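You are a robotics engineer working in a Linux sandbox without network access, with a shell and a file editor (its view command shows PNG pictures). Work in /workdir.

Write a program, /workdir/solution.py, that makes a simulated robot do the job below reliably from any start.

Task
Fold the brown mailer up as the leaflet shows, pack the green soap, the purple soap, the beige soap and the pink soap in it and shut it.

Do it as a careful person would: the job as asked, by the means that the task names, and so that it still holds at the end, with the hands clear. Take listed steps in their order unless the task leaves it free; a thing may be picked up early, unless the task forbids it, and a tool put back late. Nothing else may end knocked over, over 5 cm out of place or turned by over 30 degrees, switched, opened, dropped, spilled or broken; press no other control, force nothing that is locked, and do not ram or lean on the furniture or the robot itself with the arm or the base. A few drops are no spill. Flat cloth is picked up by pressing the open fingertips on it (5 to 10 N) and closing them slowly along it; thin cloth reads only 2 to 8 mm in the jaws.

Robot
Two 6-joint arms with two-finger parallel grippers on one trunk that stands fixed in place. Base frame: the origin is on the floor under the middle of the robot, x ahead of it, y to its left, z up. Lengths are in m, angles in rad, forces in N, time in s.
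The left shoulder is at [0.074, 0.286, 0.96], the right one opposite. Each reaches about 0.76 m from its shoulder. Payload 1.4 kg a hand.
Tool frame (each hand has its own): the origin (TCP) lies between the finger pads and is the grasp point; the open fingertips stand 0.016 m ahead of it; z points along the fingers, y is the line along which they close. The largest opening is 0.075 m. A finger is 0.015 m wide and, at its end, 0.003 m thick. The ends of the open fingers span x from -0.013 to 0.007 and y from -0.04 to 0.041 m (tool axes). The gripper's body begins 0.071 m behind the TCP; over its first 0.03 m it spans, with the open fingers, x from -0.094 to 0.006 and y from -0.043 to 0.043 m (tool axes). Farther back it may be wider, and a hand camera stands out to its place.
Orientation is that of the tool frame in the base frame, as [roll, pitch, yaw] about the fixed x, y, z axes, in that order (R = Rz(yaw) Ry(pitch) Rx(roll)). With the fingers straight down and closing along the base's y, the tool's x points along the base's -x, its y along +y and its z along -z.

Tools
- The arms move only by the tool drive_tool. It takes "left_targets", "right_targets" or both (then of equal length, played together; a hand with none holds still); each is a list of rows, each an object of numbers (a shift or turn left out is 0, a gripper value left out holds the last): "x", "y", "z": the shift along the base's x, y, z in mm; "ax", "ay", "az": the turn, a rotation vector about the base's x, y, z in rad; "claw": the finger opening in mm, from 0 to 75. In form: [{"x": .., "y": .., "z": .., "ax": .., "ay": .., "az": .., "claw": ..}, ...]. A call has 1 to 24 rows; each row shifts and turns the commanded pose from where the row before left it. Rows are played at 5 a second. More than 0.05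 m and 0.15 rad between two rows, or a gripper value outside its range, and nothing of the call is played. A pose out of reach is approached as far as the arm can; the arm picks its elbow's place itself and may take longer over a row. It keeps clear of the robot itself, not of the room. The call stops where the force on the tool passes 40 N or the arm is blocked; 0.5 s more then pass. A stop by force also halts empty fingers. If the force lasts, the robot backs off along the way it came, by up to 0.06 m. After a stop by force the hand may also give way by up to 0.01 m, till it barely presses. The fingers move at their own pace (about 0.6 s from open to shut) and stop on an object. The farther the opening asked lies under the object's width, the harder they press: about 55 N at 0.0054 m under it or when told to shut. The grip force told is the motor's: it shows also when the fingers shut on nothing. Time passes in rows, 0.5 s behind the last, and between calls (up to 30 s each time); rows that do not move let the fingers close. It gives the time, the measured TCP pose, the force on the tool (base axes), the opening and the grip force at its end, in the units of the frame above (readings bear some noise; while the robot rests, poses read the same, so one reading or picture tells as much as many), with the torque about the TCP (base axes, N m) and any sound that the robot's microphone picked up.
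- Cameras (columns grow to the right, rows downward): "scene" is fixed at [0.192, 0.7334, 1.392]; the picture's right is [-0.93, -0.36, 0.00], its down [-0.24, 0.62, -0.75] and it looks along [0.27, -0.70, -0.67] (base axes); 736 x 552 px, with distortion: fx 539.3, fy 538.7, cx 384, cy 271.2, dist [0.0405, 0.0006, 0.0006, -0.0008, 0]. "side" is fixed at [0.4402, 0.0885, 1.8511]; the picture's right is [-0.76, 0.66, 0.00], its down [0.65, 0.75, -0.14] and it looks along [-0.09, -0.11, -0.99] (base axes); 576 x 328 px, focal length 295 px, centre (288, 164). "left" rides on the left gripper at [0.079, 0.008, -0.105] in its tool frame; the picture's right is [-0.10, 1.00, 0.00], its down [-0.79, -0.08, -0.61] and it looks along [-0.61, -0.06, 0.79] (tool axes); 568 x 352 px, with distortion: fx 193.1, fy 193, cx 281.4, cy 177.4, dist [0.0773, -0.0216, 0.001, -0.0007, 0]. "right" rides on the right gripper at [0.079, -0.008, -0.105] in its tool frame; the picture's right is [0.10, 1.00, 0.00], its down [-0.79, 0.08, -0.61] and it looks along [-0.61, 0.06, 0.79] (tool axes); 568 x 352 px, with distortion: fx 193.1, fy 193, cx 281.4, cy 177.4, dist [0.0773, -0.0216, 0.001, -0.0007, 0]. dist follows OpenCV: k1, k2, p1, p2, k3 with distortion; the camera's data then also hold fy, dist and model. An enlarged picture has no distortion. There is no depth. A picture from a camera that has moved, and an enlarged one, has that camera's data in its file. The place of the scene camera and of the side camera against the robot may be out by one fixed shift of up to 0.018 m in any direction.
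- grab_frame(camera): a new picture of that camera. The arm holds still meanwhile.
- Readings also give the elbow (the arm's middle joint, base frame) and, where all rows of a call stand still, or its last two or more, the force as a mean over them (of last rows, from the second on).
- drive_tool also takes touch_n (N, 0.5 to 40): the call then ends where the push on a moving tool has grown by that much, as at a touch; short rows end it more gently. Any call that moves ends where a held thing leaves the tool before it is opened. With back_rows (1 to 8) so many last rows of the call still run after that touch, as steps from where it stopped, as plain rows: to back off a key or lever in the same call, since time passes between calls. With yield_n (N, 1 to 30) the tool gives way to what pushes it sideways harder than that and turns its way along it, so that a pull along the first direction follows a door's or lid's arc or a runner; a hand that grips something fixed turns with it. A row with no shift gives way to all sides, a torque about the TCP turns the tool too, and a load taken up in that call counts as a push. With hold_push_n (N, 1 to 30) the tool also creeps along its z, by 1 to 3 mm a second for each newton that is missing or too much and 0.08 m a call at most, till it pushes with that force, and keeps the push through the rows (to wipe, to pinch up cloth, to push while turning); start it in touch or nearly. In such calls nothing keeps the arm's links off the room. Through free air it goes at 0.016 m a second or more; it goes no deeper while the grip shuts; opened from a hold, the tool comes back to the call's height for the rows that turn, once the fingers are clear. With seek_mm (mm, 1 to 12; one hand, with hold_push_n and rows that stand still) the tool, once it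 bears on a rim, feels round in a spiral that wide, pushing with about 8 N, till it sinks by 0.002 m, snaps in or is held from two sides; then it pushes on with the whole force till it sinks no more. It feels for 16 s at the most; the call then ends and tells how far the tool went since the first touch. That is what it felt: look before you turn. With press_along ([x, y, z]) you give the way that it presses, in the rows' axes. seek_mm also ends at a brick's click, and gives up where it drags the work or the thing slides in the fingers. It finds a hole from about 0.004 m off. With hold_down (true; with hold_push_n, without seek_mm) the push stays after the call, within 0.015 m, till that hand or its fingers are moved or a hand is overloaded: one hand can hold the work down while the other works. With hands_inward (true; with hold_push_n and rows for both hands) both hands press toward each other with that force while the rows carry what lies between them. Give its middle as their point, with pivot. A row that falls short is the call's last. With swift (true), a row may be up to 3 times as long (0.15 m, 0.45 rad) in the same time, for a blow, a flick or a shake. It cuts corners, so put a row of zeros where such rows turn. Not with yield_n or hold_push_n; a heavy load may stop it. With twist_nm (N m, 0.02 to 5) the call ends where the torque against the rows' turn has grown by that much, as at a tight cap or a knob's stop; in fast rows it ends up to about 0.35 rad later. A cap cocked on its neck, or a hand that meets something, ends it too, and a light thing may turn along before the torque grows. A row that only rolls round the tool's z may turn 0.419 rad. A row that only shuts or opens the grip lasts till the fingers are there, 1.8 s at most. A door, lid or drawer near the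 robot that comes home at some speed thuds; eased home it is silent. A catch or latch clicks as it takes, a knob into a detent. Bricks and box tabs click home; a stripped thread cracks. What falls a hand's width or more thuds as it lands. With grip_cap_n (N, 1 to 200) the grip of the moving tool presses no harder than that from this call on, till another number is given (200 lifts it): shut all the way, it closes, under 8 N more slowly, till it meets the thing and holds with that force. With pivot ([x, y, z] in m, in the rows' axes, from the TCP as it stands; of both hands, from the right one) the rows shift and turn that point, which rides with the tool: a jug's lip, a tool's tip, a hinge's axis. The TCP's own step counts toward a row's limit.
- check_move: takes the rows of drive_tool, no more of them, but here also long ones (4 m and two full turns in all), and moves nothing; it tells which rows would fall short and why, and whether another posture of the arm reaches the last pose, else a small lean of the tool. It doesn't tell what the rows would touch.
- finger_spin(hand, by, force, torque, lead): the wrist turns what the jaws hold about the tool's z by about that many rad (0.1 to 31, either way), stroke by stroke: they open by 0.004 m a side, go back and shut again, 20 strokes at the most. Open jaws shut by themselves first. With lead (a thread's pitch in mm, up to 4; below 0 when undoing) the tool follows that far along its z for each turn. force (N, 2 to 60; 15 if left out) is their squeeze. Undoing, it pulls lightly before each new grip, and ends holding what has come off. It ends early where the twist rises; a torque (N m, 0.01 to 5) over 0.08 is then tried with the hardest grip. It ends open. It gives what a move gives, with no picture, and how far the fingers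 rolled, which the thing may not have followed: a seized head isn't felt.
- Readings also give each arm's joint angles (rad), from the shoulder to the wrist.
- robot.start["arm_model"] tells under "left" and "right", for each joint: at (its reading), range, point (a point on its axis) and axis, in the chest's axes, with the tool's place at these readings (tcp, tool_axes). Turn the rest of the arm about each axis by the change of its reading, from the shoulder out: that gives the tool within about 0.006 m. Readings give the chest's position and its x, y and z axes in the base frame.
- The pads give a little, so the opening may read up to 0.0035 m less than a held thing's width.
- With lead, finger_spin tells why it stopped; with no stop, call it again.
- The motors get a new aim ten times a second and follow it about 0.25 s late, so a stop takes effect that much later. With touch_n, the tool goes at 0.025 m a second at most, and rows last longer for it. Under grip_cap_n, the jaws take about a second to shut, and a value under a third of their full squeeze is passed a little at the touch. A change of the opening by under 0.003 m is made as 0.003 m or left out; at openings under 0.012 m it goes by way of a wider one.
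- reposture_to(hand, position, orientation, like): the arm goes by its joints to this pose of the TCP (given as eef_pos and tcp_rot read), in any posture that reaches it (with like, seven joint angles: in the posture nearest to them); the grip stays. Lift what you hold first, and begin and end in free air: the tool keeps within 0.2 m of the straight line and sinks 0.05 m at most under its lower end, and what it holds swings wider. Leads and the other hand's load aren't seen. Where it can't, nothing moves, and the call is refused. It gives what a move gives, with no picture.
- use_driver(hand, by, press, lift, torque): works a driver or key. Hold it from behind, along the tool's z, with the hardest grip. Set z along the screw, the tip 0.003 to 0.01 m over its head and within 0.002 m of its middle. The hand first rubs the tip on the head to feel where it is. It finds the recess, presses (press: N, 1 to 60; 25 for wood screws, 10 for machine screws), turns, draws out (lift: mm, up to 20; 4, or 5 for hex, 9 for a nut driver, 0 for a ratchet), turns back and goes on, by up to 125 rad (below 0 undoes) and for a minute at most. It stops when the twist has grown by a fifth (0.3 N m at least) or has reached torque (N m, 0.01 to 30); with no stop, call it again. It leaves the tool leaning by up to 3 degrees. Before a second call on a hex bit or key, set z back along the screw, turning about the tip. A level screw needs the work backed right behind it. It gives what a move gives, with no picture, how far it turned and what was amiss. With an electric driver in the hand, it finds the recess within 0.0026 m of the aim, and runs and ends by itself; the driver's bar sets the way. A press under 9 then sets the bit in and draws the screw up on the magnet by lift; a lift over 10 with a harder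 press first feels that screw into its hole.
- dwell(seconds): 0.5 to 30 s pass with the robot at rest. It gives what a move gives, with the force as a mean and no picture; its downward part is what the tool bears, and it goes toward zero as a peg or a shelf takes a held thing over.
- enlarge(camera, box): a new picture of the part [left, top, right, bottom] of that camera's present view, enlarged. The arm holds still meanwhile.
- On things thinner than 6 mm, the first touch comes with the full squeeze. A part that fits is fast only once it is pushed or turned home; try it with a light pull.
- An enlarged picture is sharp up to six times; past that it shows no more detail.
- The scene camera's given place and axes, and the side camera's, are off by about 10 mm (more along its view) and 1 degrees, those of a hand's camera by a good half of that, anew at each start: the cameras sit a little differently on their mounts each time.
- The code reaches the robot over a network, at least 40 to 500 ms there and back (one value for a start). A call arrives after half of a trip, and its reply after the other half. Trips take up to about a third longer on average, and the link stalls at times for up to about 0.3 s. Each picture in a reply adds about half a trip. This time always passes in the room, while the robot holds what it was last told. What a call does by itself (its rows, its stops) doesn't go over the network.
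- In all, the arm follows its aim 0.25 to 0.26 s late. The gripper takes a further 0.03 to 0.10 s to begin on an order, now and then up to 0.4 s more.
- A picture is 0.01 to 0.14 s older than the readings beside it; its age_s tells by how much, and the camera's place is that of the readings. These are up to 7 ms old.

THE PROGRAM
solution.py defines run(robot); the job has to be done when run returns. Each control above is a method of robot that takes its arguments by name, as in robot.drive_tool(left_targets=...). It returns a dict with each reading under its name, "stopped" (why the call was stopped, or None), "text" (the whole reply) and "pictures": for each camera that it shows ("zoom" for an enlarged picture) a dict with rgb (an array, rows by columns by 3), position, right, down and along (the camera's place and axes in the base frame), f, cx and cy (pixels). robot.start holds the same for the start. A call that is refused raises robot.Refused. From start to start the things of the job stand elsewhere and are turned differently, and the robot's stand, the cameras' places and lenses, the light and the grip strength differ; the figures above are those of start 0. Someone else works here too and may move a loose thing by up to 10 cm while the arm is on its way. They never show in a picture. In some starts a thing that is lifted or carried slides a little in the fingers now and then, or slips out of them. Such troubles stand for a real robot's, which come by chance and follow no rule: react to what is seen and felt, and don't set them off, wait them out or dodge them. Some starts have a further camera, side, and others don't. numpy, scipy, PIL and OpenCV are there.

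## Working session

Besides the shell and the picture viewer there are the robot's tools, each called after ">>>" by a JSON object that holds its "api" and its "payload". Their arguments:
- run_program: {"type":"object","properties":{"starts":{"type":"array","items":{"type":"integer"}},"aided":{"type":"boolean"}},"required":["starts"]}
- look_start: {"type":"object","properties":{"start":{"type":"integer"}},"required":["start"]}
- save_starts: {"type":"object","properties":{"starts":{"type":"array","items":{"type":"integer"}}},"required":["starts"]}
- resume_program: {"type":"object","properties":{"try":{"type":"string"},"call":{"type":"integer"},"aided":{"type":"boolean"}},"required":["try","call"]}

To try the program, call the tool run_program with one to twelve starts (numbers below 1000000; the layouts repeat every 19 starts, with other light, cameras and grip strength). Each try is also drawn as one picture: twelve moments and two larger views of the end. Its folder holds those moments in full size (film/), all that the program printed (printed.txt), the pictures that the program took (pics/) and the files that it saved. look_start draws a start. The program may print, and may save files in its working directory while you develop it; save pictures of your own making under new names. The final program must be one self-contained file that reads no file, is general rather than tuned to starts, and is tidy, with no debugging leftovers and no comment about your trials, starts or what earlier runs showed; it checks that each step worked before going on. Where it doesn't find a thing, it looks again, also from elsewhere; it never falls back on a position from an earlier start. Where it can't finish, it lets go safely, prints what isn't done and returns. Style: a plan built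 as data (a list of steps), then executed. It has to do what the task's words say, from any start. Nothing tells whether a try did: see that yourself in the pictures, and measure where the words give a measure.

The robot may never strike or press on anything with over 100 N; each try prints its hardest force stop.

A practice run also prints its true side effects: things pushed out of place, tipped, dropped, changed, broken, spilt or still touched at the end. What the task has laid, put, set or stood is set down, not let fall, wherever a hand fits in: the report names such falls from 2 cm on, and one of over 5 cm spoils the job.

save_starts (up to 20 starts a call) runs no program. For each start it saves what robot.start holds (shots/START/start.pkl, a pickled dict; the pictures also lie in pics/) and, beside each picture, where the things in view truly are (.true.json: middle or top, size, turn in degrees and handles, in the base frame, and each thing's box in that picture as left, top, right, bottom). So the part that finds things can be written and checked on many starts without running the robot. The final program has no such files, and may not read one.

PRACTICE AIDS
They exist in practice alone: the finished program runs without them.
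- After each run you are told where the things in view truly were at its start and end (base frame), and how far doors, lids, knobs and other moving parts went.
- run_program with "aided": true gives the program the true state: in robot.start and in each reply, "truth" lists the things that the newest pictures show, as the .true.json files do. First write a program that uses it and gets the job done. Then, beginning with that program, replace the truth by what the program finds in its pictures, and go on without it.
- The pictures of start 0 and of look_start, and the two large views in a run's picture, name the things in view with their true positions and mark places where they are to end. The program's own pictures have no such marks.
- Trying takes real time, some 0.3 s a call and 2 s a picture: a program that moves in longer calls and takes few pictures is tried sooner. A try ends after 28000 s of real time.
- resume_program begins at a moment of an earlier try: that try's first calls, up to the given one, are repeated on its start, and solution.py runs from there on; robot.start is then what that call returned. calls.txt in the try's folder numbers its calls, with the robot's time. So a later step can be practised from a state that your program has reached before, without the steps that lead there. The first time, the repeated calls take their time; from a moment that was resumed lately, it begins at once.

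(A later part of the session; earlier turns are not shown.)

```bash
cd /workdir; cat dev/skills.py
```

```text
# ---------------------------------------------------------------- folding

CREASE_STIFFNESS = 2.1      # N m a rad, for each m of crease
SET_SHARE, SET_START = 0.57, 10 * DEG
OVERLAP = 11 * MM
FRONT = BLANK.index["front wall"]
WALL = 52.1 * MM
SETTING_TIME = 12


def set_by(rest, angle):
    """Where creases come to rest once they have been bent to the angle."""
    kept = SET_SHARE * np.sign(angle) * np.maximum(np.abs(angle) - SET_START, 0)
    return np.where(angle >= rest, np.maximum(rest, kept), np.where(angle < 0, np.minimum(rest, kept), rest))


def moments(rest, folds):
    return CREASE_STIFFNESS * BLANK.hinged * (folds - set_by(rest, folds))


class Spot:
    """A place on the blank's rim (mm, in the flat drawing), to be pushed from behind (way 1) or from the front (-1)."""

    def __init__(self, x, y, way=1):
        self.point, self.way = np.array([x, y, 0]) * MM, way
        nearest = np.argmin(norm(BLANK.points - self.point) + (BLANK.beyond >= 0))
        self.panel, self.out = BLANK.owner[nearest], BLANK.normals[nearest]
        self.creases = np.nonzero(BLANK.carries[:, self.panel])[0][1:]
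        outward = BLANK.outward[self.panel]
        self.length = (self.point - BLANK.crease[self.panel]) @ outward
        self.root = frame(axes(EZ, np.cross(EZ, outward)), self.point - self.length * outward)

    def rim(self, frames):
        """The spot's place, the way out of the panel there, and the way in which it is pushed."""
        T = frames[self.panel]
        return apply(T, self.point), T[:3, :3] @ self.out, T[:3, 2] * self.way

    def levers(self, frames):
        """How the spot moves with each crease that carries it."""
        hinges, ways = BLANK.hinges(frames)
        return np.cross(ways, self.rim(frames)[0] - hinges)[self.creases]

    def touched(self, frames, turns, depth=OVERLAP):
        """Tool poses in which the shut fingers reach past the rim and touch the panel, and how squarely they bear."""
        edge, out, normal = self.rim(frames)
        along, ahead = np.cross(out, normal), turns[..., 2]
        flat = unit(ahead - (ahead @ along)[..., None] * along)
        on_face = (flat @ normal > 0)[..., None]
        side = np.where(on_face, normal, np.cross(flat, along))
        return touching(turns, edge - normal * HALF_CARD + depth * np.where(on_face, -out, flat), side, depth), side @ normal


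class Grip:
    """Where the fingertips lie on a panel that is held by its faces (mm, in the flat drawing), and how they point."""

    def __init__(self, x, y, inward, lean):
        self.tips, self.inward, self.lean = np.array([x, y, 0]) * MM, unit([*inward, 0]), lean
        self.panel = BLANK.panel_at(self.tips)


FRONT_GRIPS = [Grip(x, -85, (0, 1), 54) for x in (30, -30, 55, -55)]
EAR_GRIPS = {side: [Grip(s * 112, 85, (-s, -0.85), 15)] for side, s in SIDES.items()}
FRONT_RIM = [Spot(x, -108.3) for x in (25, -25, 56, -56)]


class Folder(Bench):
    """The ways in which the hands work the card."""

    def calibrate(self):
        """Find where each hand's camera sits."""
        for arm, side in zip(self.arms.values(), (1, -1)):
            self.restart(arm)
            self.move(arm, frame(axes(-EZ, -EX), (0.4, 0.24 * side, 0.93)), pace=0.03)
            shots = []
            for opening in (0.075, 0.05, 0.025):
                self.set_claw(arm, opening)
                shots.append((self.shoot(arm), arm.opening))
            arm.mount, share = find_mount(MOUNTS[arm.hand], shots)
            if share < 0.6:
                raise Trouble(f"the {arm.hand} camera doesn't show its fingers")

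    def folded(self, name, angle):
        folds = self.tracker.folds.copy()
        folds[BLANK.index[name]] = angle
        return folds

    def measure(self, arm, guesses, creases, slid=2 * MM):
        """Look at the mailer after these creases were worked; the guesses are at all its folds."""
        self.tracker.doubt(slid, 8 * slid, {BLANK.names[i]: 8 * DEG for i in creases})
        return self.look(arm, [{BLANK.names[i]: folds[i] for i in creases} for folds in guesses])

    def pinching(self, spot, heel, tilts, widths):
        """One finger stands heel behind the spot's crease, and the hand leans back about it."""
        foot = np.array([0, heel, HALF_CARD])
        above = EZ * (0.015 + spot.length * np.sin(self.tracker.folds[spot.panel]))

        def course(turns):
            poses = [about(foot + 2 * MM * EY, -EX, tilt) @ touching(turns, foot - EY * width / 2, -EZ) for tilt, width in zip(tilts, widths)]
            return self.tracker.box() @ spot.root @ np.array([shifted(poses[0], above), *poses]), -4 * turns[..., 2, 2] - 4
        scene = without(self.mailer_cloud()[BLANK.skin_owner != spot.panel], apply(self.tracker.box() @ spot.root, foot), 0.07)
        return Stroke(course, straddling(EY, -EZ, 35), [scene] * (len(widths) + 1), [widths[0], *widths], press=20)

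    def pinch(self, spots, top, setting=0):
        """Take a panel a stretch further toward the angle top, between one finger on its rim and one behind its crease."""
        rest, panel, length = self.tracker.folds.copy(), spots[0].panel, spots[0].length
        flat, heel = rest[panel] < 8 * DEG, min(46 * MM, 67 * MM - length * np.cos(rest[panel]))
        tilts = np.linspace(-2, 36 if flat else 46, 5) * DEG
        angles = tilts + np.arcsin(np.minimum(np.sin(rest[panel]) + heel / length * np.sin(tilts), max(0.85, np.sin(rest[panel]))))
        if angles[-1] - tilts[-1] > 50 * DEG:
            angles = np.r_[angles, np.linspace(angles[-1], top if heel > 36 * MM else 130 * DEG, 4)[1:]]
            tilts = np.r_[tilts, [tilts[-1]] * 3]
        across = angles - tilts
        widths = np.where(across < np.pi / 2, heel * np.cos(tilts) + length * np.cos(across), heel * np.sin(angles) / np.sin(np.maximum(across, 1)))
        widths = np.r_[widths[0] + 7 * MM, widths - MM]
        work = self.prepare([self.pinching(spot, heel, np.r_[tilts[0], tilts], widths) for spot in spots])
        arm, poses = work.arm, work.poses()
        self.move(arm, poses[1], pace=0.008)
        poses = shifted(poses, self.land(arm) * EZ)
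        self.move(arm, poses[2], -9 * EZ, claws=widths[1] - 5 * MM * flat, grip_cap_n=9 if flat else 30)
        self.set_claw(arm, arm.claw)
        if flat:
            self.move(arm, poses[2], -20 * EZ)
            self.set_claw(arm, widths[1] - 14 * MM, grip_cap_n=6)
        self.move(arm, poses[2:], np.outer(np.interp(angles / DEG, [120, 150], [-20, -24]), EZ), claws=None if flat else widths[1:])
        self.probe(arm, 'up')
        if angles[-1] == top and setting:
            self.call("dwell", seconds=setting)
        self.move(arm, poses[:1:-1][1:], -7 * EZ, claws=np.minimum(widths[::-1][1:-1] + 8 * MM, widths[0]))
        self.move(arm, poses[0], claws=widths[0])
        self.measure(arm, [set_by(rest, self.folded(BLANK.names[panel], angles[-1])), rest], np.nonzero(BLANK.carries[panel])[0], 5 * MM)

    def land(self, arm):
        """Bear lightly on what lies under the fingertips; gives how much higher it lies than was thought."""
        self.move(arm, arm.aim, -6 * EZ)
        return min(max(arm.miss()[2], -3 * MM), 4 * MM)

    def gripping(self, grip, states):
        """The stroke that takes a panel by its faces, and follows it through these folds."""
        def course(turns):
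            local = frame(turns, grip.tips - turns @ TIP)
            poses = [self.tracker.frames(folds)[grip.panel] @ local for folds in states()]
            return [backed(poses[0], GRIP_LEAVE), *poses], turns[..., 2] @ grip.inward
        scenes = [self.mailer_cloud(folds)[BLANK.skin_owner != grip.panel] for folds in states()]
        return Stroke(course, straddling(EZ, grip.inward, grip.lean, 3), [self.mailer_cloud()] + scenes, [GRIP_OPENING] * 2 + [4 * MM] * (len(scenes) - 1), grip, HOLDING_PUSH)

    def twist(self, grips, name, angle, keep=False):
        """Bend the named crease to the angle by a grip on a panel that it carries; the table takes the reaction."""
        crease, rest = BLANK.index[name], self.tracker.folds.copy()

        def states(count=3):
            return [self.folded(name, a) for a in np.linspace(rest[crease], angle, count)]
        self.let_go()
        work, _ = self.plan([self.gripping(grip, states) for grip in grips], ())
        arm, grip, angles = work.arm, work.stroke.about, np.linspace(rest[crease], angle, 12)
        self.grasp(work)
        poses = np.array(self.gripping(grip, lambda: states(12)).course(work.turn)[0])[1:]
        self.move(arm, poses, np.outer(np.interp(angles / DEG, [45, 90], [-5, -HOLDING_PUSH]), EZ))
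        self.probe(arm, 'twisted')
        if keep:
            arm.holds = grip
            self.tracker.folds[crease] = angle
            return self.tracker.doubt(5 * MM, 3 * DEG, {name: 4 * DEG, BLANK.names[grip.panel]: 8 * DEG})
        rest = set_by(rest, states()[-1])
        self.move(arm, poses[angles >= rest[crease]][::-1], -3 * EZ)
        self.withdraw(arm)
        self.measure(arm, [rest, self.tracker.folds], np.nonzero(BLANK.carries[:, grip.panel])[0][1:])

    def front_holds(self):
        return [self.gripping(grip, lambda: [self.tracker.folds]) for grip in FRONT_GRIPS]

    def pressing(self, x, y, opening=0.07):
        """The stroke that stands the open fingertips on the base, to both sides of the place x, y (mm)."""
        place = np.array([x * MM, y * MM, HALF_CARD])

        def course(turns):
            pose = self.tracker.box() @ touching(turns, place, -EZ)
            feet = np.abs(place) + np.abs(turns[..., 1]) * opening / 2
            return [shifted(backed(pose, 0.012), 0.012 * EZ), pose], np.where((feet[..., 0] < 0.08) & (feet[..., 1] < 0.05), -turns[..., 2, 2], -9)
        turns = np.vstack([straddling(rot(EZ * way) @ EX, -EZ, 45, 15) for way in np.arange(0, 180, 15) * DEG])
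        return Stroke(course, turns, [self.mailer_cloud()[BLANK.skin_owner > 0]] * 2, [opening] * 2, None, HOLDING_PUSH)

    def carrying(self, hold, places):
        """A hold on the mailer that goes on to take it through these places."""
        motions = [on_table(*place) @ inv(self.tracker.box()) for place in places]

        def course(turns):
            poses, merit = hold.course(turns)
            return [*poses, *(motion @ poses[-1] for motion in motions)], merit
        return hold._replace(course=course, scenes=hold.scenes + [NOTHING] * len(places), openings=hold.openings + hold.openings[-1:] * len(places))

    def carry(self, places):
        """Slide the mailer along the places, as far as one hand can take it."""
        self.let_go()
        gripped = self.tracker.folds[FRONT] > 60 * DEG
        holds = self.front_holds() if gripped else [self.pressing(x, y) for x, y in ((0, 10), (-40, 0), (40, 0))]
        for count in range(len(places), 0, -1):
            found = [self.best(arm, [self.carrying(hold, places[:count]) for hold in holds]) for arm in self.arms.values()]
            if any(found):
                break
        else:
            raise Trouble("no hand can move the mailer")
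        work = max(filter(None, found), key=lambda choice: choice.score)
        arm, before = work.arm, self.tracker.place.copy()
        if gripped:
            self.grasp(work)
        else:
            self.arrive(work)
            self.move(arm, work.poses()[1], pace=0.008)
            self.move(arm, shifted(arm.aim, self.land(arm) * EZ), -HOLDING_PUSH * EZ)
        held = inv(self.tracker.box()) @ arm.aim
        self.move(arm, [on_table(*place) @ held for place in places[:count]], arm.force)
        self.tracker.place[:] = places[count - 1]
        self.move(arm, arm.aim)
        self.withdraw(arm)
        self.measure(arm, [self.tracker.folds], [], 6 * MM)

    def flexed(self, spot, rest, crease, angle):
        """All folds, and the push at the spot, when that push has brought the crease to the angle."""
        folds = self.folded(BLANK.names[crease], angle)
        frames = self.tracker.frames(folds)
        normal = spot.rim(frames)[2]
        return folds, normal * moments(rest, folds)[crease] / (spot.levers(frames)[list(spot.creases).index(crease)] @ normal)

    def bending(self, spot, crease, angle, merit=0):
        """The stroke that pushes the crease to the angle."""
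        rest = self.tracker.folds.copy()
        low = spot.rim(self.tracker.frames())[0][2] < TABLE + 0.012
        start = rest[crease] + low * 0.011 / norm(spot.levers(self.tracker.frames())[list(spot.creases).index(crease)])
        angles = np.linspace(start, angle, 2 + int(abs(angle - start) / (30 * DEG)))
        states = [self.folded(BLANK.names[crease], start)] + [self.flexed(spot, rest, crease, a)[0] for a in angles[1:]]

        def course(turns):
            turns = self.tracker.box()[:3, :3] @ turns
            poses, square = zip(*(spot.touched(self.tracker.frames(folds), turns) for folds in states))
            _, out, normal = spot.rim(self.tracker.frames(states[0]))
            back = 0.025 * out + 0.02 * EZ if low else -0.014 * normal - 0.008 * turns[..., 2]
            return [shifted(poses[0], back), *poses], merit + 2 * np.mean(square, 0) - 9 * (np.min(square, 0) < 0.65)
        scenes = [without(self.mailer_cloud(folds), spot.rim(self.tracker.frames(folds))[0]) for folds in states]
        return Stroke(course, TURNS, scenes[:1] + scenes, [0] * (len(scenes) + 1), (spot, start, low))

    def slip_under(self, work, lift):
        """The holding hand lifts the mailer by its front wall, so that this hand's fingers get under it."""
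        holder = self.other(work.arm)
        held, push = holder.aim, holder.force
        self.move(holder, [held, shifted(held, lift * EZ)])
        self.move(work.arm, work.poses()[1], pace=0.008, settle=1)
        self.move(holder, [held, held], [0 * EZ, push])

    def bend(self, name, spots, angle, holds, lift=None):
        """Push the named crease to the angle, at one of the spots, and let it go."""
        crease = BLANK.index[name]
        work = self.prepare([self.bending(spot, crease, angle, -0.5 * k) for k, same in enumerate(spots) for spot in same], holds)
        arm, (spot, told, low), rest = work.arm, work.stroke.about, self.tracker.folds.copy()

        def follow(start, end, loaded=1):
            states = [self.flexed(spot, rest, crease, a) for a in np.linspace(start, end, 2 + int(abs(end - start) / (8 * DEG)))[1:]]
            turn = self.tracker.box()[:3, :3] @ work.turn
            self.move(arm, [spot.touched(self.tracker.frames(folds), turn)[0] for folds, _ in states], [loaded * push for _, push in states], pace=0.01)

        if low:
            self.slip_under(work, lift)
        else:
            self.move(arm, work.poses()[1], pace=0.008)
        now = told
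        for goal in (now + 0.4 * (angle - now), now + 0.85 * (angle - now), angle, angle):
            if (angle - now) * spot.way < 4 * DEG:
                break
            follow(told, told + goal - now)
            told += goal - now
            self.measure(arm, [self.flexed(spot, rest, crease, goal)[0], set_by(rest, self.tracker.folds)], spot.creases)
            now = self.tracker.folds[crease]
            if (told - now) * spot.way > 30 * DEG:
                break
        rest = set_by(rest, self.tracker.folds)
        follow(told, rest[crease], 0)
        _, out, normal = spot.rim(self.tracker.frames(rest))
        self.move(arm, shifted(arm.aim, 0.015 * out - 0.01 * normal * (normal[2] < 0.9)))
        self.measure(arm, [rest], spot.creases)
```

```bash
cd /workdir; cat dev/bench.py
```

```text
# ---------------------------------------------------------------- choosing hands and postures

TURNS = np.array([rot(EZ * way) @ rot(EY * tilt) @ rot(EZ * roll) @ axes(-EZ, -EX)
                  for tilt in np.arange(0, 73, 12) * DEG
                  for way in np.arange(0, 360 if tilt else 1, 22.5) * DEG
                  for roll in np.arange(0, 360, 22.5) * DEG])
PARKED = {hand: frame(axes(-EZ, -EX), (0.3, 0.45 * side, 1.0)) for hand, side in zip(HANDS, (1, -1))}
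TIP_MIDDLE = np.array([0.5, 0, 16]) * MM
NOTHING = np.array([[0, 0, -9.0]])
GRIP_LEAVE, GRIP_OPENING, CARD_GRIP, HOLDING_PUSH = 42 * MM, 16 * MM, 200, 12


def finger_corners(depth):
    """Corners of the shut fingers, at their end and depth behind it, from the middle of their end."""
    return np.array([[x, side * (1.65 * MM + 0.176 * d), -d] for d in (0, depth)
                     for x in (5.5 * MM, -5.5 * MM - 0.92 * d) for side in (1, -1)])


def touching(turns, point, way, depth=0):
    """Tool poses whose shut fingers end at the point and reach just as far along the way as it lies."""
    ahead = (np.swapaxes(turns @ finger_corners(depth).T, -1, -2) * way[..., None, :]).sum(-1).max(-1)
    return frame(turns, point - turns @ TIP_MIDDLE - way * ahead[..., None])


def straddling(across, inward, most, step=5):
    """Turns of a hand that closes along across, with its fingers within an angle of inward."""
    return np.array([rot(across * lean) @ axes(inward, np.cross(across, inward) * flip)
                     for lean in np.arange(-most, most + 1, step) * DEG for flip in (1, -1)])


def backed(poses, distance):
    return shifted(poses, -distance * poses[..., :3, 2])


def without(cloud, points, radius=0.02):
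    return cloud[norm(cloud[:, None] - np.reshape(points, (-1, 3))).min(1) > radius]


class Stroke(NamedTuple):
    """A motion of one hand that can be made with the hand turned in many ways."""

    course: Callable    # turns -> the key poses, from the one that it waits in, and how well each turn suits
    turns: np.ndarray
    scenes: list        # for each key pose, the points of the mailer that are to be kept clear of
    openings: list
    about: object = None
    press: float = 0    # how hard the hand bears down


class Choice(NamedTuple):
    score: float
    arm: Arm
    stroke: Stroke
    turn: np.ndarray

    def poses(self):
        return np.array(self.stroke.course(self.turn)[0])

    def cloud(self, with_card=False):
        cloud = arm_cloud(self.arm, self.poses(), self.stroke.openings)
        return np.vstack([cloud, *self.stroke.scenes]) if with_card else cloud


class Bench(Driver):
    """Both arms at the table, with what is known of the things on it."""

    def __init__(self, robot):
        super().__init__(robot)
        self.tracker = Tracker(self.arms)
        self.things = NOTHING

    def look(self, arm, guesses=({},)):
        return self.tracker.update(arm, self.shoot(arm), guesses)

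    def mailer_cloud(self, folds=None):
        return BLANK.cloud(self.tracker.frames(folds))

    def body(self, arm):
        return arm_cloud(arm, np.array([arm.pose(), arm.placed(arm.order)]), arm.opening)

    def best(self, arm, strokes, other=NOTHING):
        """The best way for this arm to make one of the strokes, clear of all things and the other arm's cloud."""
        found = None
        for stroke in strokes:
            poses, merit = stroke.course(stroke.turns)
            poses = np.array(poses)
            qs = arm.solve(poses)
            free = leeway(qs).min(0)
            score = merit + 2.5 * np.minimum(free, 0.3) - 0.1 * norm(qs[0] - arm.q)
            ranked = [i for i in np.argsort(-score) if free[i] > 0.07 and merit[i] > -5]
            clouds = [np.vstack([scene, self.things, other]) for scene in stroke.scenes]
            for k in range(0, len(ranked), 64):
                some = np.array(ranked[k:k + 64])
                if found and score[some[0]] + 1.5 < found.score:
                    break
                told = arm.strained(poses[1:, some], -stroke.press * EZ)
                room = np.minimum(trunk_gap(apply(told, shape(stroke.openings[-1]).hull)).min((0, 2)) / (25 * MM), 2.5)
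                for at, opening, cloud in zip(poses, stroke.openings, clouds):
                    if len(some):
                        room = np.minimum(room, clearance(arm, at[some], opening, cloud))
                        some, room = some[room >= 1], room[room >= 1]
                for i, total in zip(some, score[some] + room - 1):
                    if not found or total > found.score:
                        found = Choice(total, arm, stroke, stroke.turns[i])
        return found

    def way_to(self, arm, goal, opening):
        return route(arm, goal, min(opening, arm.claw), np.vstack([self.mailer_cloud(), self.things]), self.body(self.other(arm)))

    def travel(self, arm, goal, opening):
        """Take the hand to the goal through free air; the other hand makes way if it has to."""
        try:
            way = self.way_to(arm, goal, opening)
        except Trouble:
            if self.other(arm).holds:
                raise
            self.park(self.other(arm))
            way = self.way_to(arm, goal, opening)
        arm.claw, before = min(opening, arm.claw), arm.q
        self.move(arm, way + way[-1:], pace=0.03, claws=[arm.claw] * len(way) + [opening])
        arm.learn_lags(before)

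    def park(self, arm):
        self.move(arm, self.way_to(arm, PARKED[arm.hand], arm.claw), pace=0.035)

    def arrive(self, choice):
        """Bring the hand to where its stroke begins, by what its camera sees there."""
        arm, other = choice.arm, self.other(choice.arm)
        if not other.holds and clearance(other, other.pose()[None], other.claw, choice.cloud(True), False)[0] < 0.03:
            self.park(other)
        self.travel(arm, choice.poses()[0], choice.stroke.openings[0])
        self.look(arm)
        self.move(arm, choice.poses()[0], settle=1, within=2 * MM)

    def let_go(self):
        for arm in self.arms.values():
            if arm.holds:
                arm.holds = None
                self.move(arm, arm.aim)
                self.withdraw(arm)

    def withdraw(self, arm):
        """Open the hand and draw it back from the card."""
        self.set_claw(arm, max(arm.claw, GRIP_OPENING))
        self.move(arm, backed(arm.aim, GRIP_LEAVE), pace=0.015)
        self.tracker.doubt(2 * MM, 1.5 * DEG)

    def grasp(self, choice):
        """Close the hand on the card; the light mailer falls in with it."""
        arm = choice.arm
        self.arrive(choice)
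        self.move(arm, choice.poses()[1], pace=0.008, settle=1)
        self.set_claw(arm, 0, grip_cap_n=CARD_GRIP)
        self.tracker.doubt(2 * MM, 1.5 * DEG)

    def plan(self, strokes, holds):
        """The best hand and posture for one of the strokes, and for one of the holds by the other hand."""
        pairs = []
        for arm in self.arms.values():
            for stroke in strokes:
                work = self.best(arm, [stroke])
                hold = work and self.best(self.other(arm), holds, work.cloud(True))
                if work and holds and not hold:
                    fingers = shape(0).skin[shape(0).skin[:, 2] > -0.04]
                    hold = self.best(self.other(arm), holds, np.vstack([*apply(work.poses(), fingers), *work.stroke.scenes]))
                    work = hold and self.best(arm, [stroke], hold.cloud())
                if work:
                    pairs.append((work.score + (0.5 * hold.score if hold else 0), work, hold))
        if not pairs:
            raise Trouble("no hand gets there")
        return max(pairs, key=lambda pair: pair[0])[1:]

    def prepare(self, strokes, holds=()):
        """Bring a hand to where one of the strokes begins, while the other has one of the holds."""
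        for arm in self.arms.values():
            if arm.holds in [hold.about for hold in holds]:
                work = self.best(self.other(arm), strokes, self.body(arm))
                if work:
                    self.arrive(work)
                    return work
        self.let_go()
        work, hold = self.plan(strokes, holds)
        if hold:
            self.grasp(hold)
            self.move(hold.arm, hold.poses()[1:], -HOLDING_PUSH * EZ)
            hold.arm.holds = hold.stroke.about
        self.arrive(work)
        return work
```

```bash
cd /workdir; cat dev/arm.py dev/body.py
```

```text
# ---------------------------------------------------------------- soft joints

STIFFNESS = np.array([80, 80, 80, 10, 10, 10.0])
FRICTION_LAG = np.array([7, 19, 18, 21, 15, 14]) * 1e-3
FLEX = np.array([0.2, 0.6, 0.6, 4.6, 2.7, 0.8]) * 1e-3
PLAY = np.array([3.1, 1.6, 1.1, 0.8, 1.5, 0.7]) * 1e-3
STAND, ZEROS, LEFTOVER, ERRORS = slice(0, 5), slice(5, 11), slice(11, 17), 17
ERROR_MEAN = np.r_[0, 0, 0, 0, -20, 0, 3, 5, -5, -4, -4, np.zeros(6)] * 1e-3
ERROR_SPREAD = np.r_[8, 4, 4, 5, 8, 8, 12, 10, 50, 20, 40, 0.8, 0.8, 0.8, 5, 5, 5] * 1e-3
TOOL_SHIFT = frame(p=(-0.5 * MM, 0, -1.4 * MM))
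MOUNTS = {"left": frame(rot([-0.495, -0.548, 1.601]), (0.079, 0.008, -0.1045)),
          "right": frame(rot([-0.533, -0.485, 1.415]), (0.079, -0.008, -0.1045))}


class Arm:
    """One arm: what it reads, what it was told, and where its hand truly is by the errors found so far."""

    def __init__(self, hand, reply):
        self.hand, self.errors, self.mount = hand, ERROR_MEAN.copy(), MOUNTS[hand]
        self.read(reply)
        self.told_mount = inv(self.reading) @ View(reply["pictures"][hand]).pose
        self.order, self.way, self.force = self.q, np.zeros(6), np.zeros(3)
        self.lag = {1: FRICTION_LAG.copy(), -1: FRICTION_LAG.copy()}
        self.claw, self.aim, self.holds = self.opening, self.pose(), None

    def read(self, reply):
        self.opening = reply[self.hand + "_gripper_width"]
        self.reads(frame(Rot.from_euler("xyz", reply[self.hand + "_tcp_rot"]).as_matrix(), reply[self.hand + "_eef_pos"]))

    def reads(self, pose):
        self.reading, self.q = pose, joints(self.hand, pose)

    def stand(self, errors):
        return shifted(about(SHOULDER[self.hand], [*errors[3:5], 0], 1), errors[:3])

    def placed(self, q, errors=None):
        """True hand poses for joint readings, without the give under load."""
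        errors = self.errors if errors is None else errors
        return self.stand(errors) @ chain(self.hand, q + errors[ZEROS])[0] @ nudge(TOOL_SHIFT, errors[LEFTOVER])

    def solve(self, poses):
        nominal = inv(self.stand(self.errors)) @ poses @ inv(nudge(TOOL_SHIFT, self.errors[LEFTOVER]))
        return joints(self.hand, nominal) - self.errors[ZEROS]

    def give(self, q, order):
        load = weight(self.hand, q) - (order - q) * STIFFNESS
        return FLEX * load + PLAY * np.tanh(load / (STIFFNESS * 0.003))

    def pose(self, errors=None):
        return self.placed(self.q + self.give(self.q, self.order), errors)

    def lags(self, way):
        return np.where(way > 0, self.lag[1], self.lag[-1]) * way

    def spring(self, q, force):
        return torques(self.hand, q, force) / STIFFNESS

    def strained(self, poses, forces):
        """Where the hand is told to go, for it to push with these forces at these poses."""
        q = self.solve(poses)
        return self.placed(q + self.spring(q, forces))

    def orders(self, poses, forces):
        """Joint orders that lead through the poses with these pushes, ahead of the joints' friction."""
        held, out = self.q, []
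        for goal, force in zip(self.solve(np.array(poses)), forces):
            spring = self.spring(goal, force)
            goal = goal - self.give(goal, goal + spring + self.lags(self.way))
            self.way = np.where(np.abs(goal - held) > 0.002, np.sign(goal - held), self.way)
            held = np.where((goal - held) * self.way > 0, goal, held)
            out.append(goal + spring + self.lags(self.way))
        return out

    def correction(self):
        """An order that takes the hand the rest of the way to its aim."""
        goal = self.solve(self.aim) - self.give(self.q, self.order)
        short, spring = goal - self.q, self.spring(self.q, self.force)
        spent = self.order - self.q - spring
        moving = np.abs(short) > 0.0012 * np.array([1, 1, 1, 1.5, 2, 4])
        self.way = np.where(moving, np.sign(short), self.way)
        lag = np.where(spent * self.way > 0.7 * FRICTION_LAG, spent, self.lags(self.way))
        return np.where(moving, goal + lag, self.q + 0.7 * spent) + spring

    def learn_lags(self, before):
        """Take the friction of the joints that have just moved through free air from how far they trail."""
        trail = np.clip((self.order - self.q) * self.way, 0.3 * FRICTION_LAG, 2.5 * FRICTION_LAG)
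        for way, lag in self.lag.items():
            lag += np.where((self.way == way) & ((self.q - before) * way > 0.03), 0.5 * (trail - lag), 0)

    def miss(self):
        return apply(self.pose(), TIP) - apply(self.aim, TIP)

    def effort(self):
        """The push at the fingertips that the motors' effort stands for, friction included."""
        lever = self.spring(self.q, np.eye(3)).T
        return np.linalg.lstsq(lever / FRICTION_LAG[:, None], (self.order - self.q) / FRICTION_LAG, rcond=None)[0]


class Driver:
    """Moves the arms through the robot's tools."""

    def __init__(self, robot):
        self.robot = robot
        self.arms = {hand: Arm(hand, robot.start) for hand in HANDS}

    def other(self, arm):
        return self.arms[OTHER[arm.hand]]

    def shoot(self, arm):
        view = View(self.call("grab_frame", camera=arm.hand)["pictures"][arm.hand])
        arm.reads(view.pose @ inv(arm.told_mount))
        return view

    def call(self, tool, **arguments):
        reply = getattr(self.robot, tool)(**arguments)
        for arm in self.arms.values():
            if arm.hand + "_eef_pos" in reply:
                arm.read(reply)
        return reply

    def restart(self, arm):
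        """Make the arm's order known again, where it stands."""
        here = arm.reading
        self.call("reposture_to", hand=arm.hand, position=here[:3, 3].tolist(),
                  orientation=Rot.from_matrix(here[:3, :3]).as_euler("xyz").tolist())
        arm.order, arm.force, arm.holds = joints(arm.hand, here), np.zeros(3), None
        arm.aim = arm.pose()

    def play(self, arm, orders, claws=None, **options):
        """Play a list of joint orders, each with its opening."""
        poses, rows = chain(arm.hand, np.array([arm.order, *orders]))[0], []
        claws = np.clip([arm.claw] * len(orders) if claws is None else claws, 0, 0.075)
        for a, b, claw in zip(poses, poses[1:], claws):
            step = np.r_[(b[:3, 3] - a[:3, 3]) / MM, rotvec(b[:3, :3] @ a[:3, :3].T)]
            parts = 1 + int(max(norm(step[:3]) / 49, norm(step[3:]) / 0.148))
            rows += [dict(zip(("x", "y", "z", "ax", "ay", "az"), (step / parts).tolist()), claw=float(claw / MM))] * parts
        arm.order, arm.claw = orders[-1], claws[-1]
        for i in range(0, len(rows), 24):
            reply = self.call("drive_tool", **{arm.hand + "_targets": rows[i:i + 24]}, **options)
            if reply["stopped"] or "out of reach" in reply["text"]:
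                for arm in self.arms.values():
                    self.restart(arm)
                raise Trouble(reply["stopped"] or "the arm fell short")

    def move(self, arm, poses, force=(0, 0, 0), pace=0.012, settle=0, within=MM, claws=None, **options):
        """Lead the hand through the poses, pace m a row, with its push and opening at the end or at each pose."""
        poses = [arm.aim] + list(np.reshape(poses, (-1, 4, 4)))
        forces = np.vstack([arm.force, np.broadcast_to(force, (len(poses) - 1, 3))])
        claws = np.r_[arm.claw, np.broadcast_to(arm.claw if claws is None else claws, len(poses) - 1)]
        rows = [max(norm(b[:3, 3] - a[:3, 3]) / pace, norm(rotvec(b[:3, :3] @ a[:3, :3].T)) / min(8 * pace, 0.13), 1e-3)
                for a, b in zip(poses, poses[1:])]
        clock = np.r_[0, np.cumsum(np.max([rows, norm(np.diff(forces, axis=0)) / 8, np.abs(np.diff(claws)) / pace], 0))]
        at = np.interp(np.linspace(0, clock[-1], int(clock[-1]) + 2)[1:], clock, np.arange(len(poses)))
        legs = np.minimum(at.astype(int), len(poses) - 2)
        forces = [forces[i] + (t - i) * (forces[i + 1] - forces[i]) for i, t in zip(legs, at)]
        orders = arm.orders([blend(poses[i], poses[i + 1], t - i) for i, t in zip(legs, at)], forces)
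        arm.aim, arm.force = poses[-1], forces[-1]
        self.play(arm, orders + orders[-1:], np.interp([*at, at[-1]], np.arange(len(poses)), claws), **options)
        self.settle(arm, settle, within)

    def settle(self, arm, times, within=MM):
        for _ in range(times):
            if norm(arm.miss()) > within:
                self.play(arm, [arm.correction()] * 2)

    def set_claw(self, arm, opening, **options):
        self.play(arm, [arm.order] * 3, [opening] * 3, **options)


# ---------------------------------------------------------------- the room that an arm takes up

GRID_START, GRID_END, CELL = np.array([-140, 0, -250]), np.array([160, 120, 62]), 2
PAD_Z, PAD_THICKNESS = np.array([-48, -12, 19]), np.array([22.5, 7.45, 1.97])
BALL = np.array([[x, y, z] for x in (-1, 0, 1) for y in (-1, 0, 1) for z in (-1, 0, 1) if x or y or z], float)
LINK_RADIUS = 0.048


class Shape:
    """The hand at one opening (mm), as a grid of distances and as points on its skin."""

    def __init__(self, opening):
        x, y, z = np.ogrid[tuple(slice(a, b, CELL) for a, b in zip(GRID_START, GRID_END))]
        half, deep = opening / 2, (x >= -94) & (x <= 6)
        solid = ((x <= 6) & (x >= -5 - 0.92 * (16 - z)) & (z <= 16) & (z >= -56) & (y >= half - 1)
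                 & (y <= half + np.interp(z, PAD_Z, PAD_THICKNESS)))
        solid |= deep & (z >= -80) & (z <= -48) & (y <= half + 33)
        solid |= deep & (z >= -94) & (z <= -70) & (y <= 44)
        solid |= (np.hypot(x + 44, y) <= 30) & (z <= -90) & (z >= -200)
        solid |= (x >= -94) & (x <= 80) & (np.hypot(y, z + 116) <= 18)
        solid |= np.hypot(np.hypot(x - 87, y - 6), z + 120) <= 26
        gap = np.minimum(ndimage.distance_transform_edt(~solid) * CELL, 40) * MM
        wanted = np.clip(np.hypot(np.hypot(x, y - half), z - 16), 20, 80) * 0.1 * MM
        self.gap, self.share = gap.astype(np.float16), (gap / wanted).astype(np.float16)
        self.share[gap >= 40 * MM] = 5
        cells = np.argwhere(solid & ~ndimage.binary_erosion(solid))
        skin = (cells * CELL + GRID_START) * MM
        skin = np.vstack([skin, skin * [1, -1, 1]])
        self.skin = thinned(skin, 10 * MM)
        self.hull = thinned(skin[ConvexHull(skin).vertices], 4 * MM)
        self.hull_wanted = wanted[tuple(self.cells(self.hull).T)]
        self.behind_tips = self.hull[:, 2] < 0

    @staticmethod
    def cells(points):
        p = points * np.float32(1 / MM / CELL)
        p[..., 1] = np.abs(p[..., 1])
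        return np.clip(p + np.float32(0.5 - GRID_START / CELL), 0, (GRID_END - GRID_START) // CELL - 1).astype(np.int16)


@functools.cache
def shape_at(opening):
    return Shape(opening)


def shape(opening):
    return shape_at(4 * round(opening / MM / 4))


def thinned(points, cell):
    return points[np.unique(np.round(points / cell), axis=0, return_index=True)[1]]


def link_balls(hand, q):
    """The middles of balls that cover the arm from its elbow to its wrist."""
    _, p, ways = chain(hand, q)
    elbow, wrist, last = p[..., 2, :], p[..., 3, :], p[..., 4, :]
    along = [elbow + t * (wrist - elbow) for t in np.linspace(0, 1, 6)]
    motor = [wrist + t * (last - wrist) + ahead * ways[..., 4, :] for t, ahead in ((0.3, 0.04), (0.8, 0.06), (1, 0))]
    return np.stack(along + motor, -2)


def trunk_gap(p):
    bar = np.hypot(np.maximum(p[..., 0] - 0.15, 0), np.maximum(p[..., 2] - 0.855, 0))
    column = np.hypot(p[..., 0] - 0.06, np.abs(p[..., 1]) - 0.3) - 0.065
    return np.minimum(np.minimum(bar, column), p[..., 0] - 0.06)


def clearance(arm, poses, opening, cloud, working=True, floor=TABLE):
    """How clear the arm is of the cloud, the table and the trunk at each pose: in m or, for a working hand,
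    as a multiple of a margin that dwindles toward the fingertips."""
    hand = shape(opening)
    grid, wanted, margin = (hand.share, hand.hull_wanted, 8 * MM) if working else (hand.gap, 1, 1)
    hull = apply(poses, hand.hull)
    height = np.where(hand.behind_tips | (not working), hull[..., 2] - floor, 1)
    least = (np.minimum(height, trunk_gap(hull)) / wanted).min(1)
    balls = link_balls(arm.hand, arm.solve(poses))
    links = np.hstack([cKDTree(cloud).query(balls, distance_upper_bound=0.1)[0], trunk_gap(balls[:, -3:]) + 0.01])
    least = np.minimum(least, (links.min(1) - LINK_RADIUS) / margin)
    for i in range(0, len(poses), 64):
        some = poses[i:i + 64]
        middle = some[:, :3, 3].mean(0)
        near = cloud[norm(cloud - middle) < 0.27 + norm(some[:, :3, 3] - middle).max()]
        cells = hand.cells(apply(inv(some).astype(np.float32), near))
        least[i:i + 64] = np.minimum(least[i:i + 64], grid[cells[..., 0], cells[..., 1], cells[..., 2]].min(1, initial=5))
    return least


def arm_cloud(arm, poses, openings):
    """Points on the arm's skin at these poses."""
    balls = link_balls(arm.hand, arm.solve(poses))[..., None, :] + LINK_RADIUS * unit(BALL)
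    hands = [apply(pose, shape(opening).skin) for pose, opening in zip(poses, np.broadcast_to(openings, len(poses)))]
    return thinned(np.vstack([*hands, balls.reshape(-1, 3)]), 10 * MM)


def route(arm, goal, opening, things, other):
    """Poses that take the hand to the goal through free air, found on a lazily checked road map."""
    def between(a, b):
        return np.linspace(a, b, 2 + int(norm((a - b) * reach) / 0.012))

    def gaps(qs):
        at = arm.placed(qs)
        return np.minimum(clearance(arm, at, opening, things, False), 0.7 * clearance(arm, at, opening, other, False, 0))

    reach = np.array([0.45, 0.45, 0.4, 0.26, 0.19, 0.11])
    ends = np.array([arm.solve(arm.aim), arm.solve(goal)])
    at_ends = gaps(ends)
    random = np.random.default_rng(0)
    mixed = np.clip(random.uniform(-0.5, 1.5, (400, 1)) + random.normal(0, 0.15, (400, 6)), 0, 1)
    poses = arm.placed(ends[0] + mixed * (ends[1] - ends[0]))
    nodes = arm.solve(shifted(poses, (random.normal(0, 0.06, (400, 3)) + 0.1 * EZ) * random.uniform(0.2, 1.4, (400, 1))))
    nodes = nodes[leeway(nodes) > 0.05]
    nodes = np.vstack([ends, nodes[gaps(nodes) > 0.022][:120]])
    cost = norm((nodes[:, None] - nodes) * reach) + 0.03
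    checked = set()
    for _ in range(400):
        far, came = dijkstra(cost, indices=1, return_predecessors=True)
        if far[0] > 50:
            break
        way = [0]
        while way[-1] != 1:
            way.append(came[way[-1]])
        for a, b in (leg for leg in zip(way, way[1:]) if leg not in checked):
            qs = between(nodes[a], nodes[b])
            allowed = (0.8 * at_ends - MM + 0.08 * norm((qs[:, None] - ends) * reach)).min(1)
            if np.any(gaps(qs) < np.minimum(allowed, 0.022)):
                cost[a, b] = cost[b, a] = 100
                break
            checked.add((a, b))
        else:
            return list(arm.placed(np.vstack([between(nodes[a], nodes[b])[1:] for a, b in zip(way, way[1:])])))
    raise Trouble(f"no free way for the {arm.hand} hand")
```

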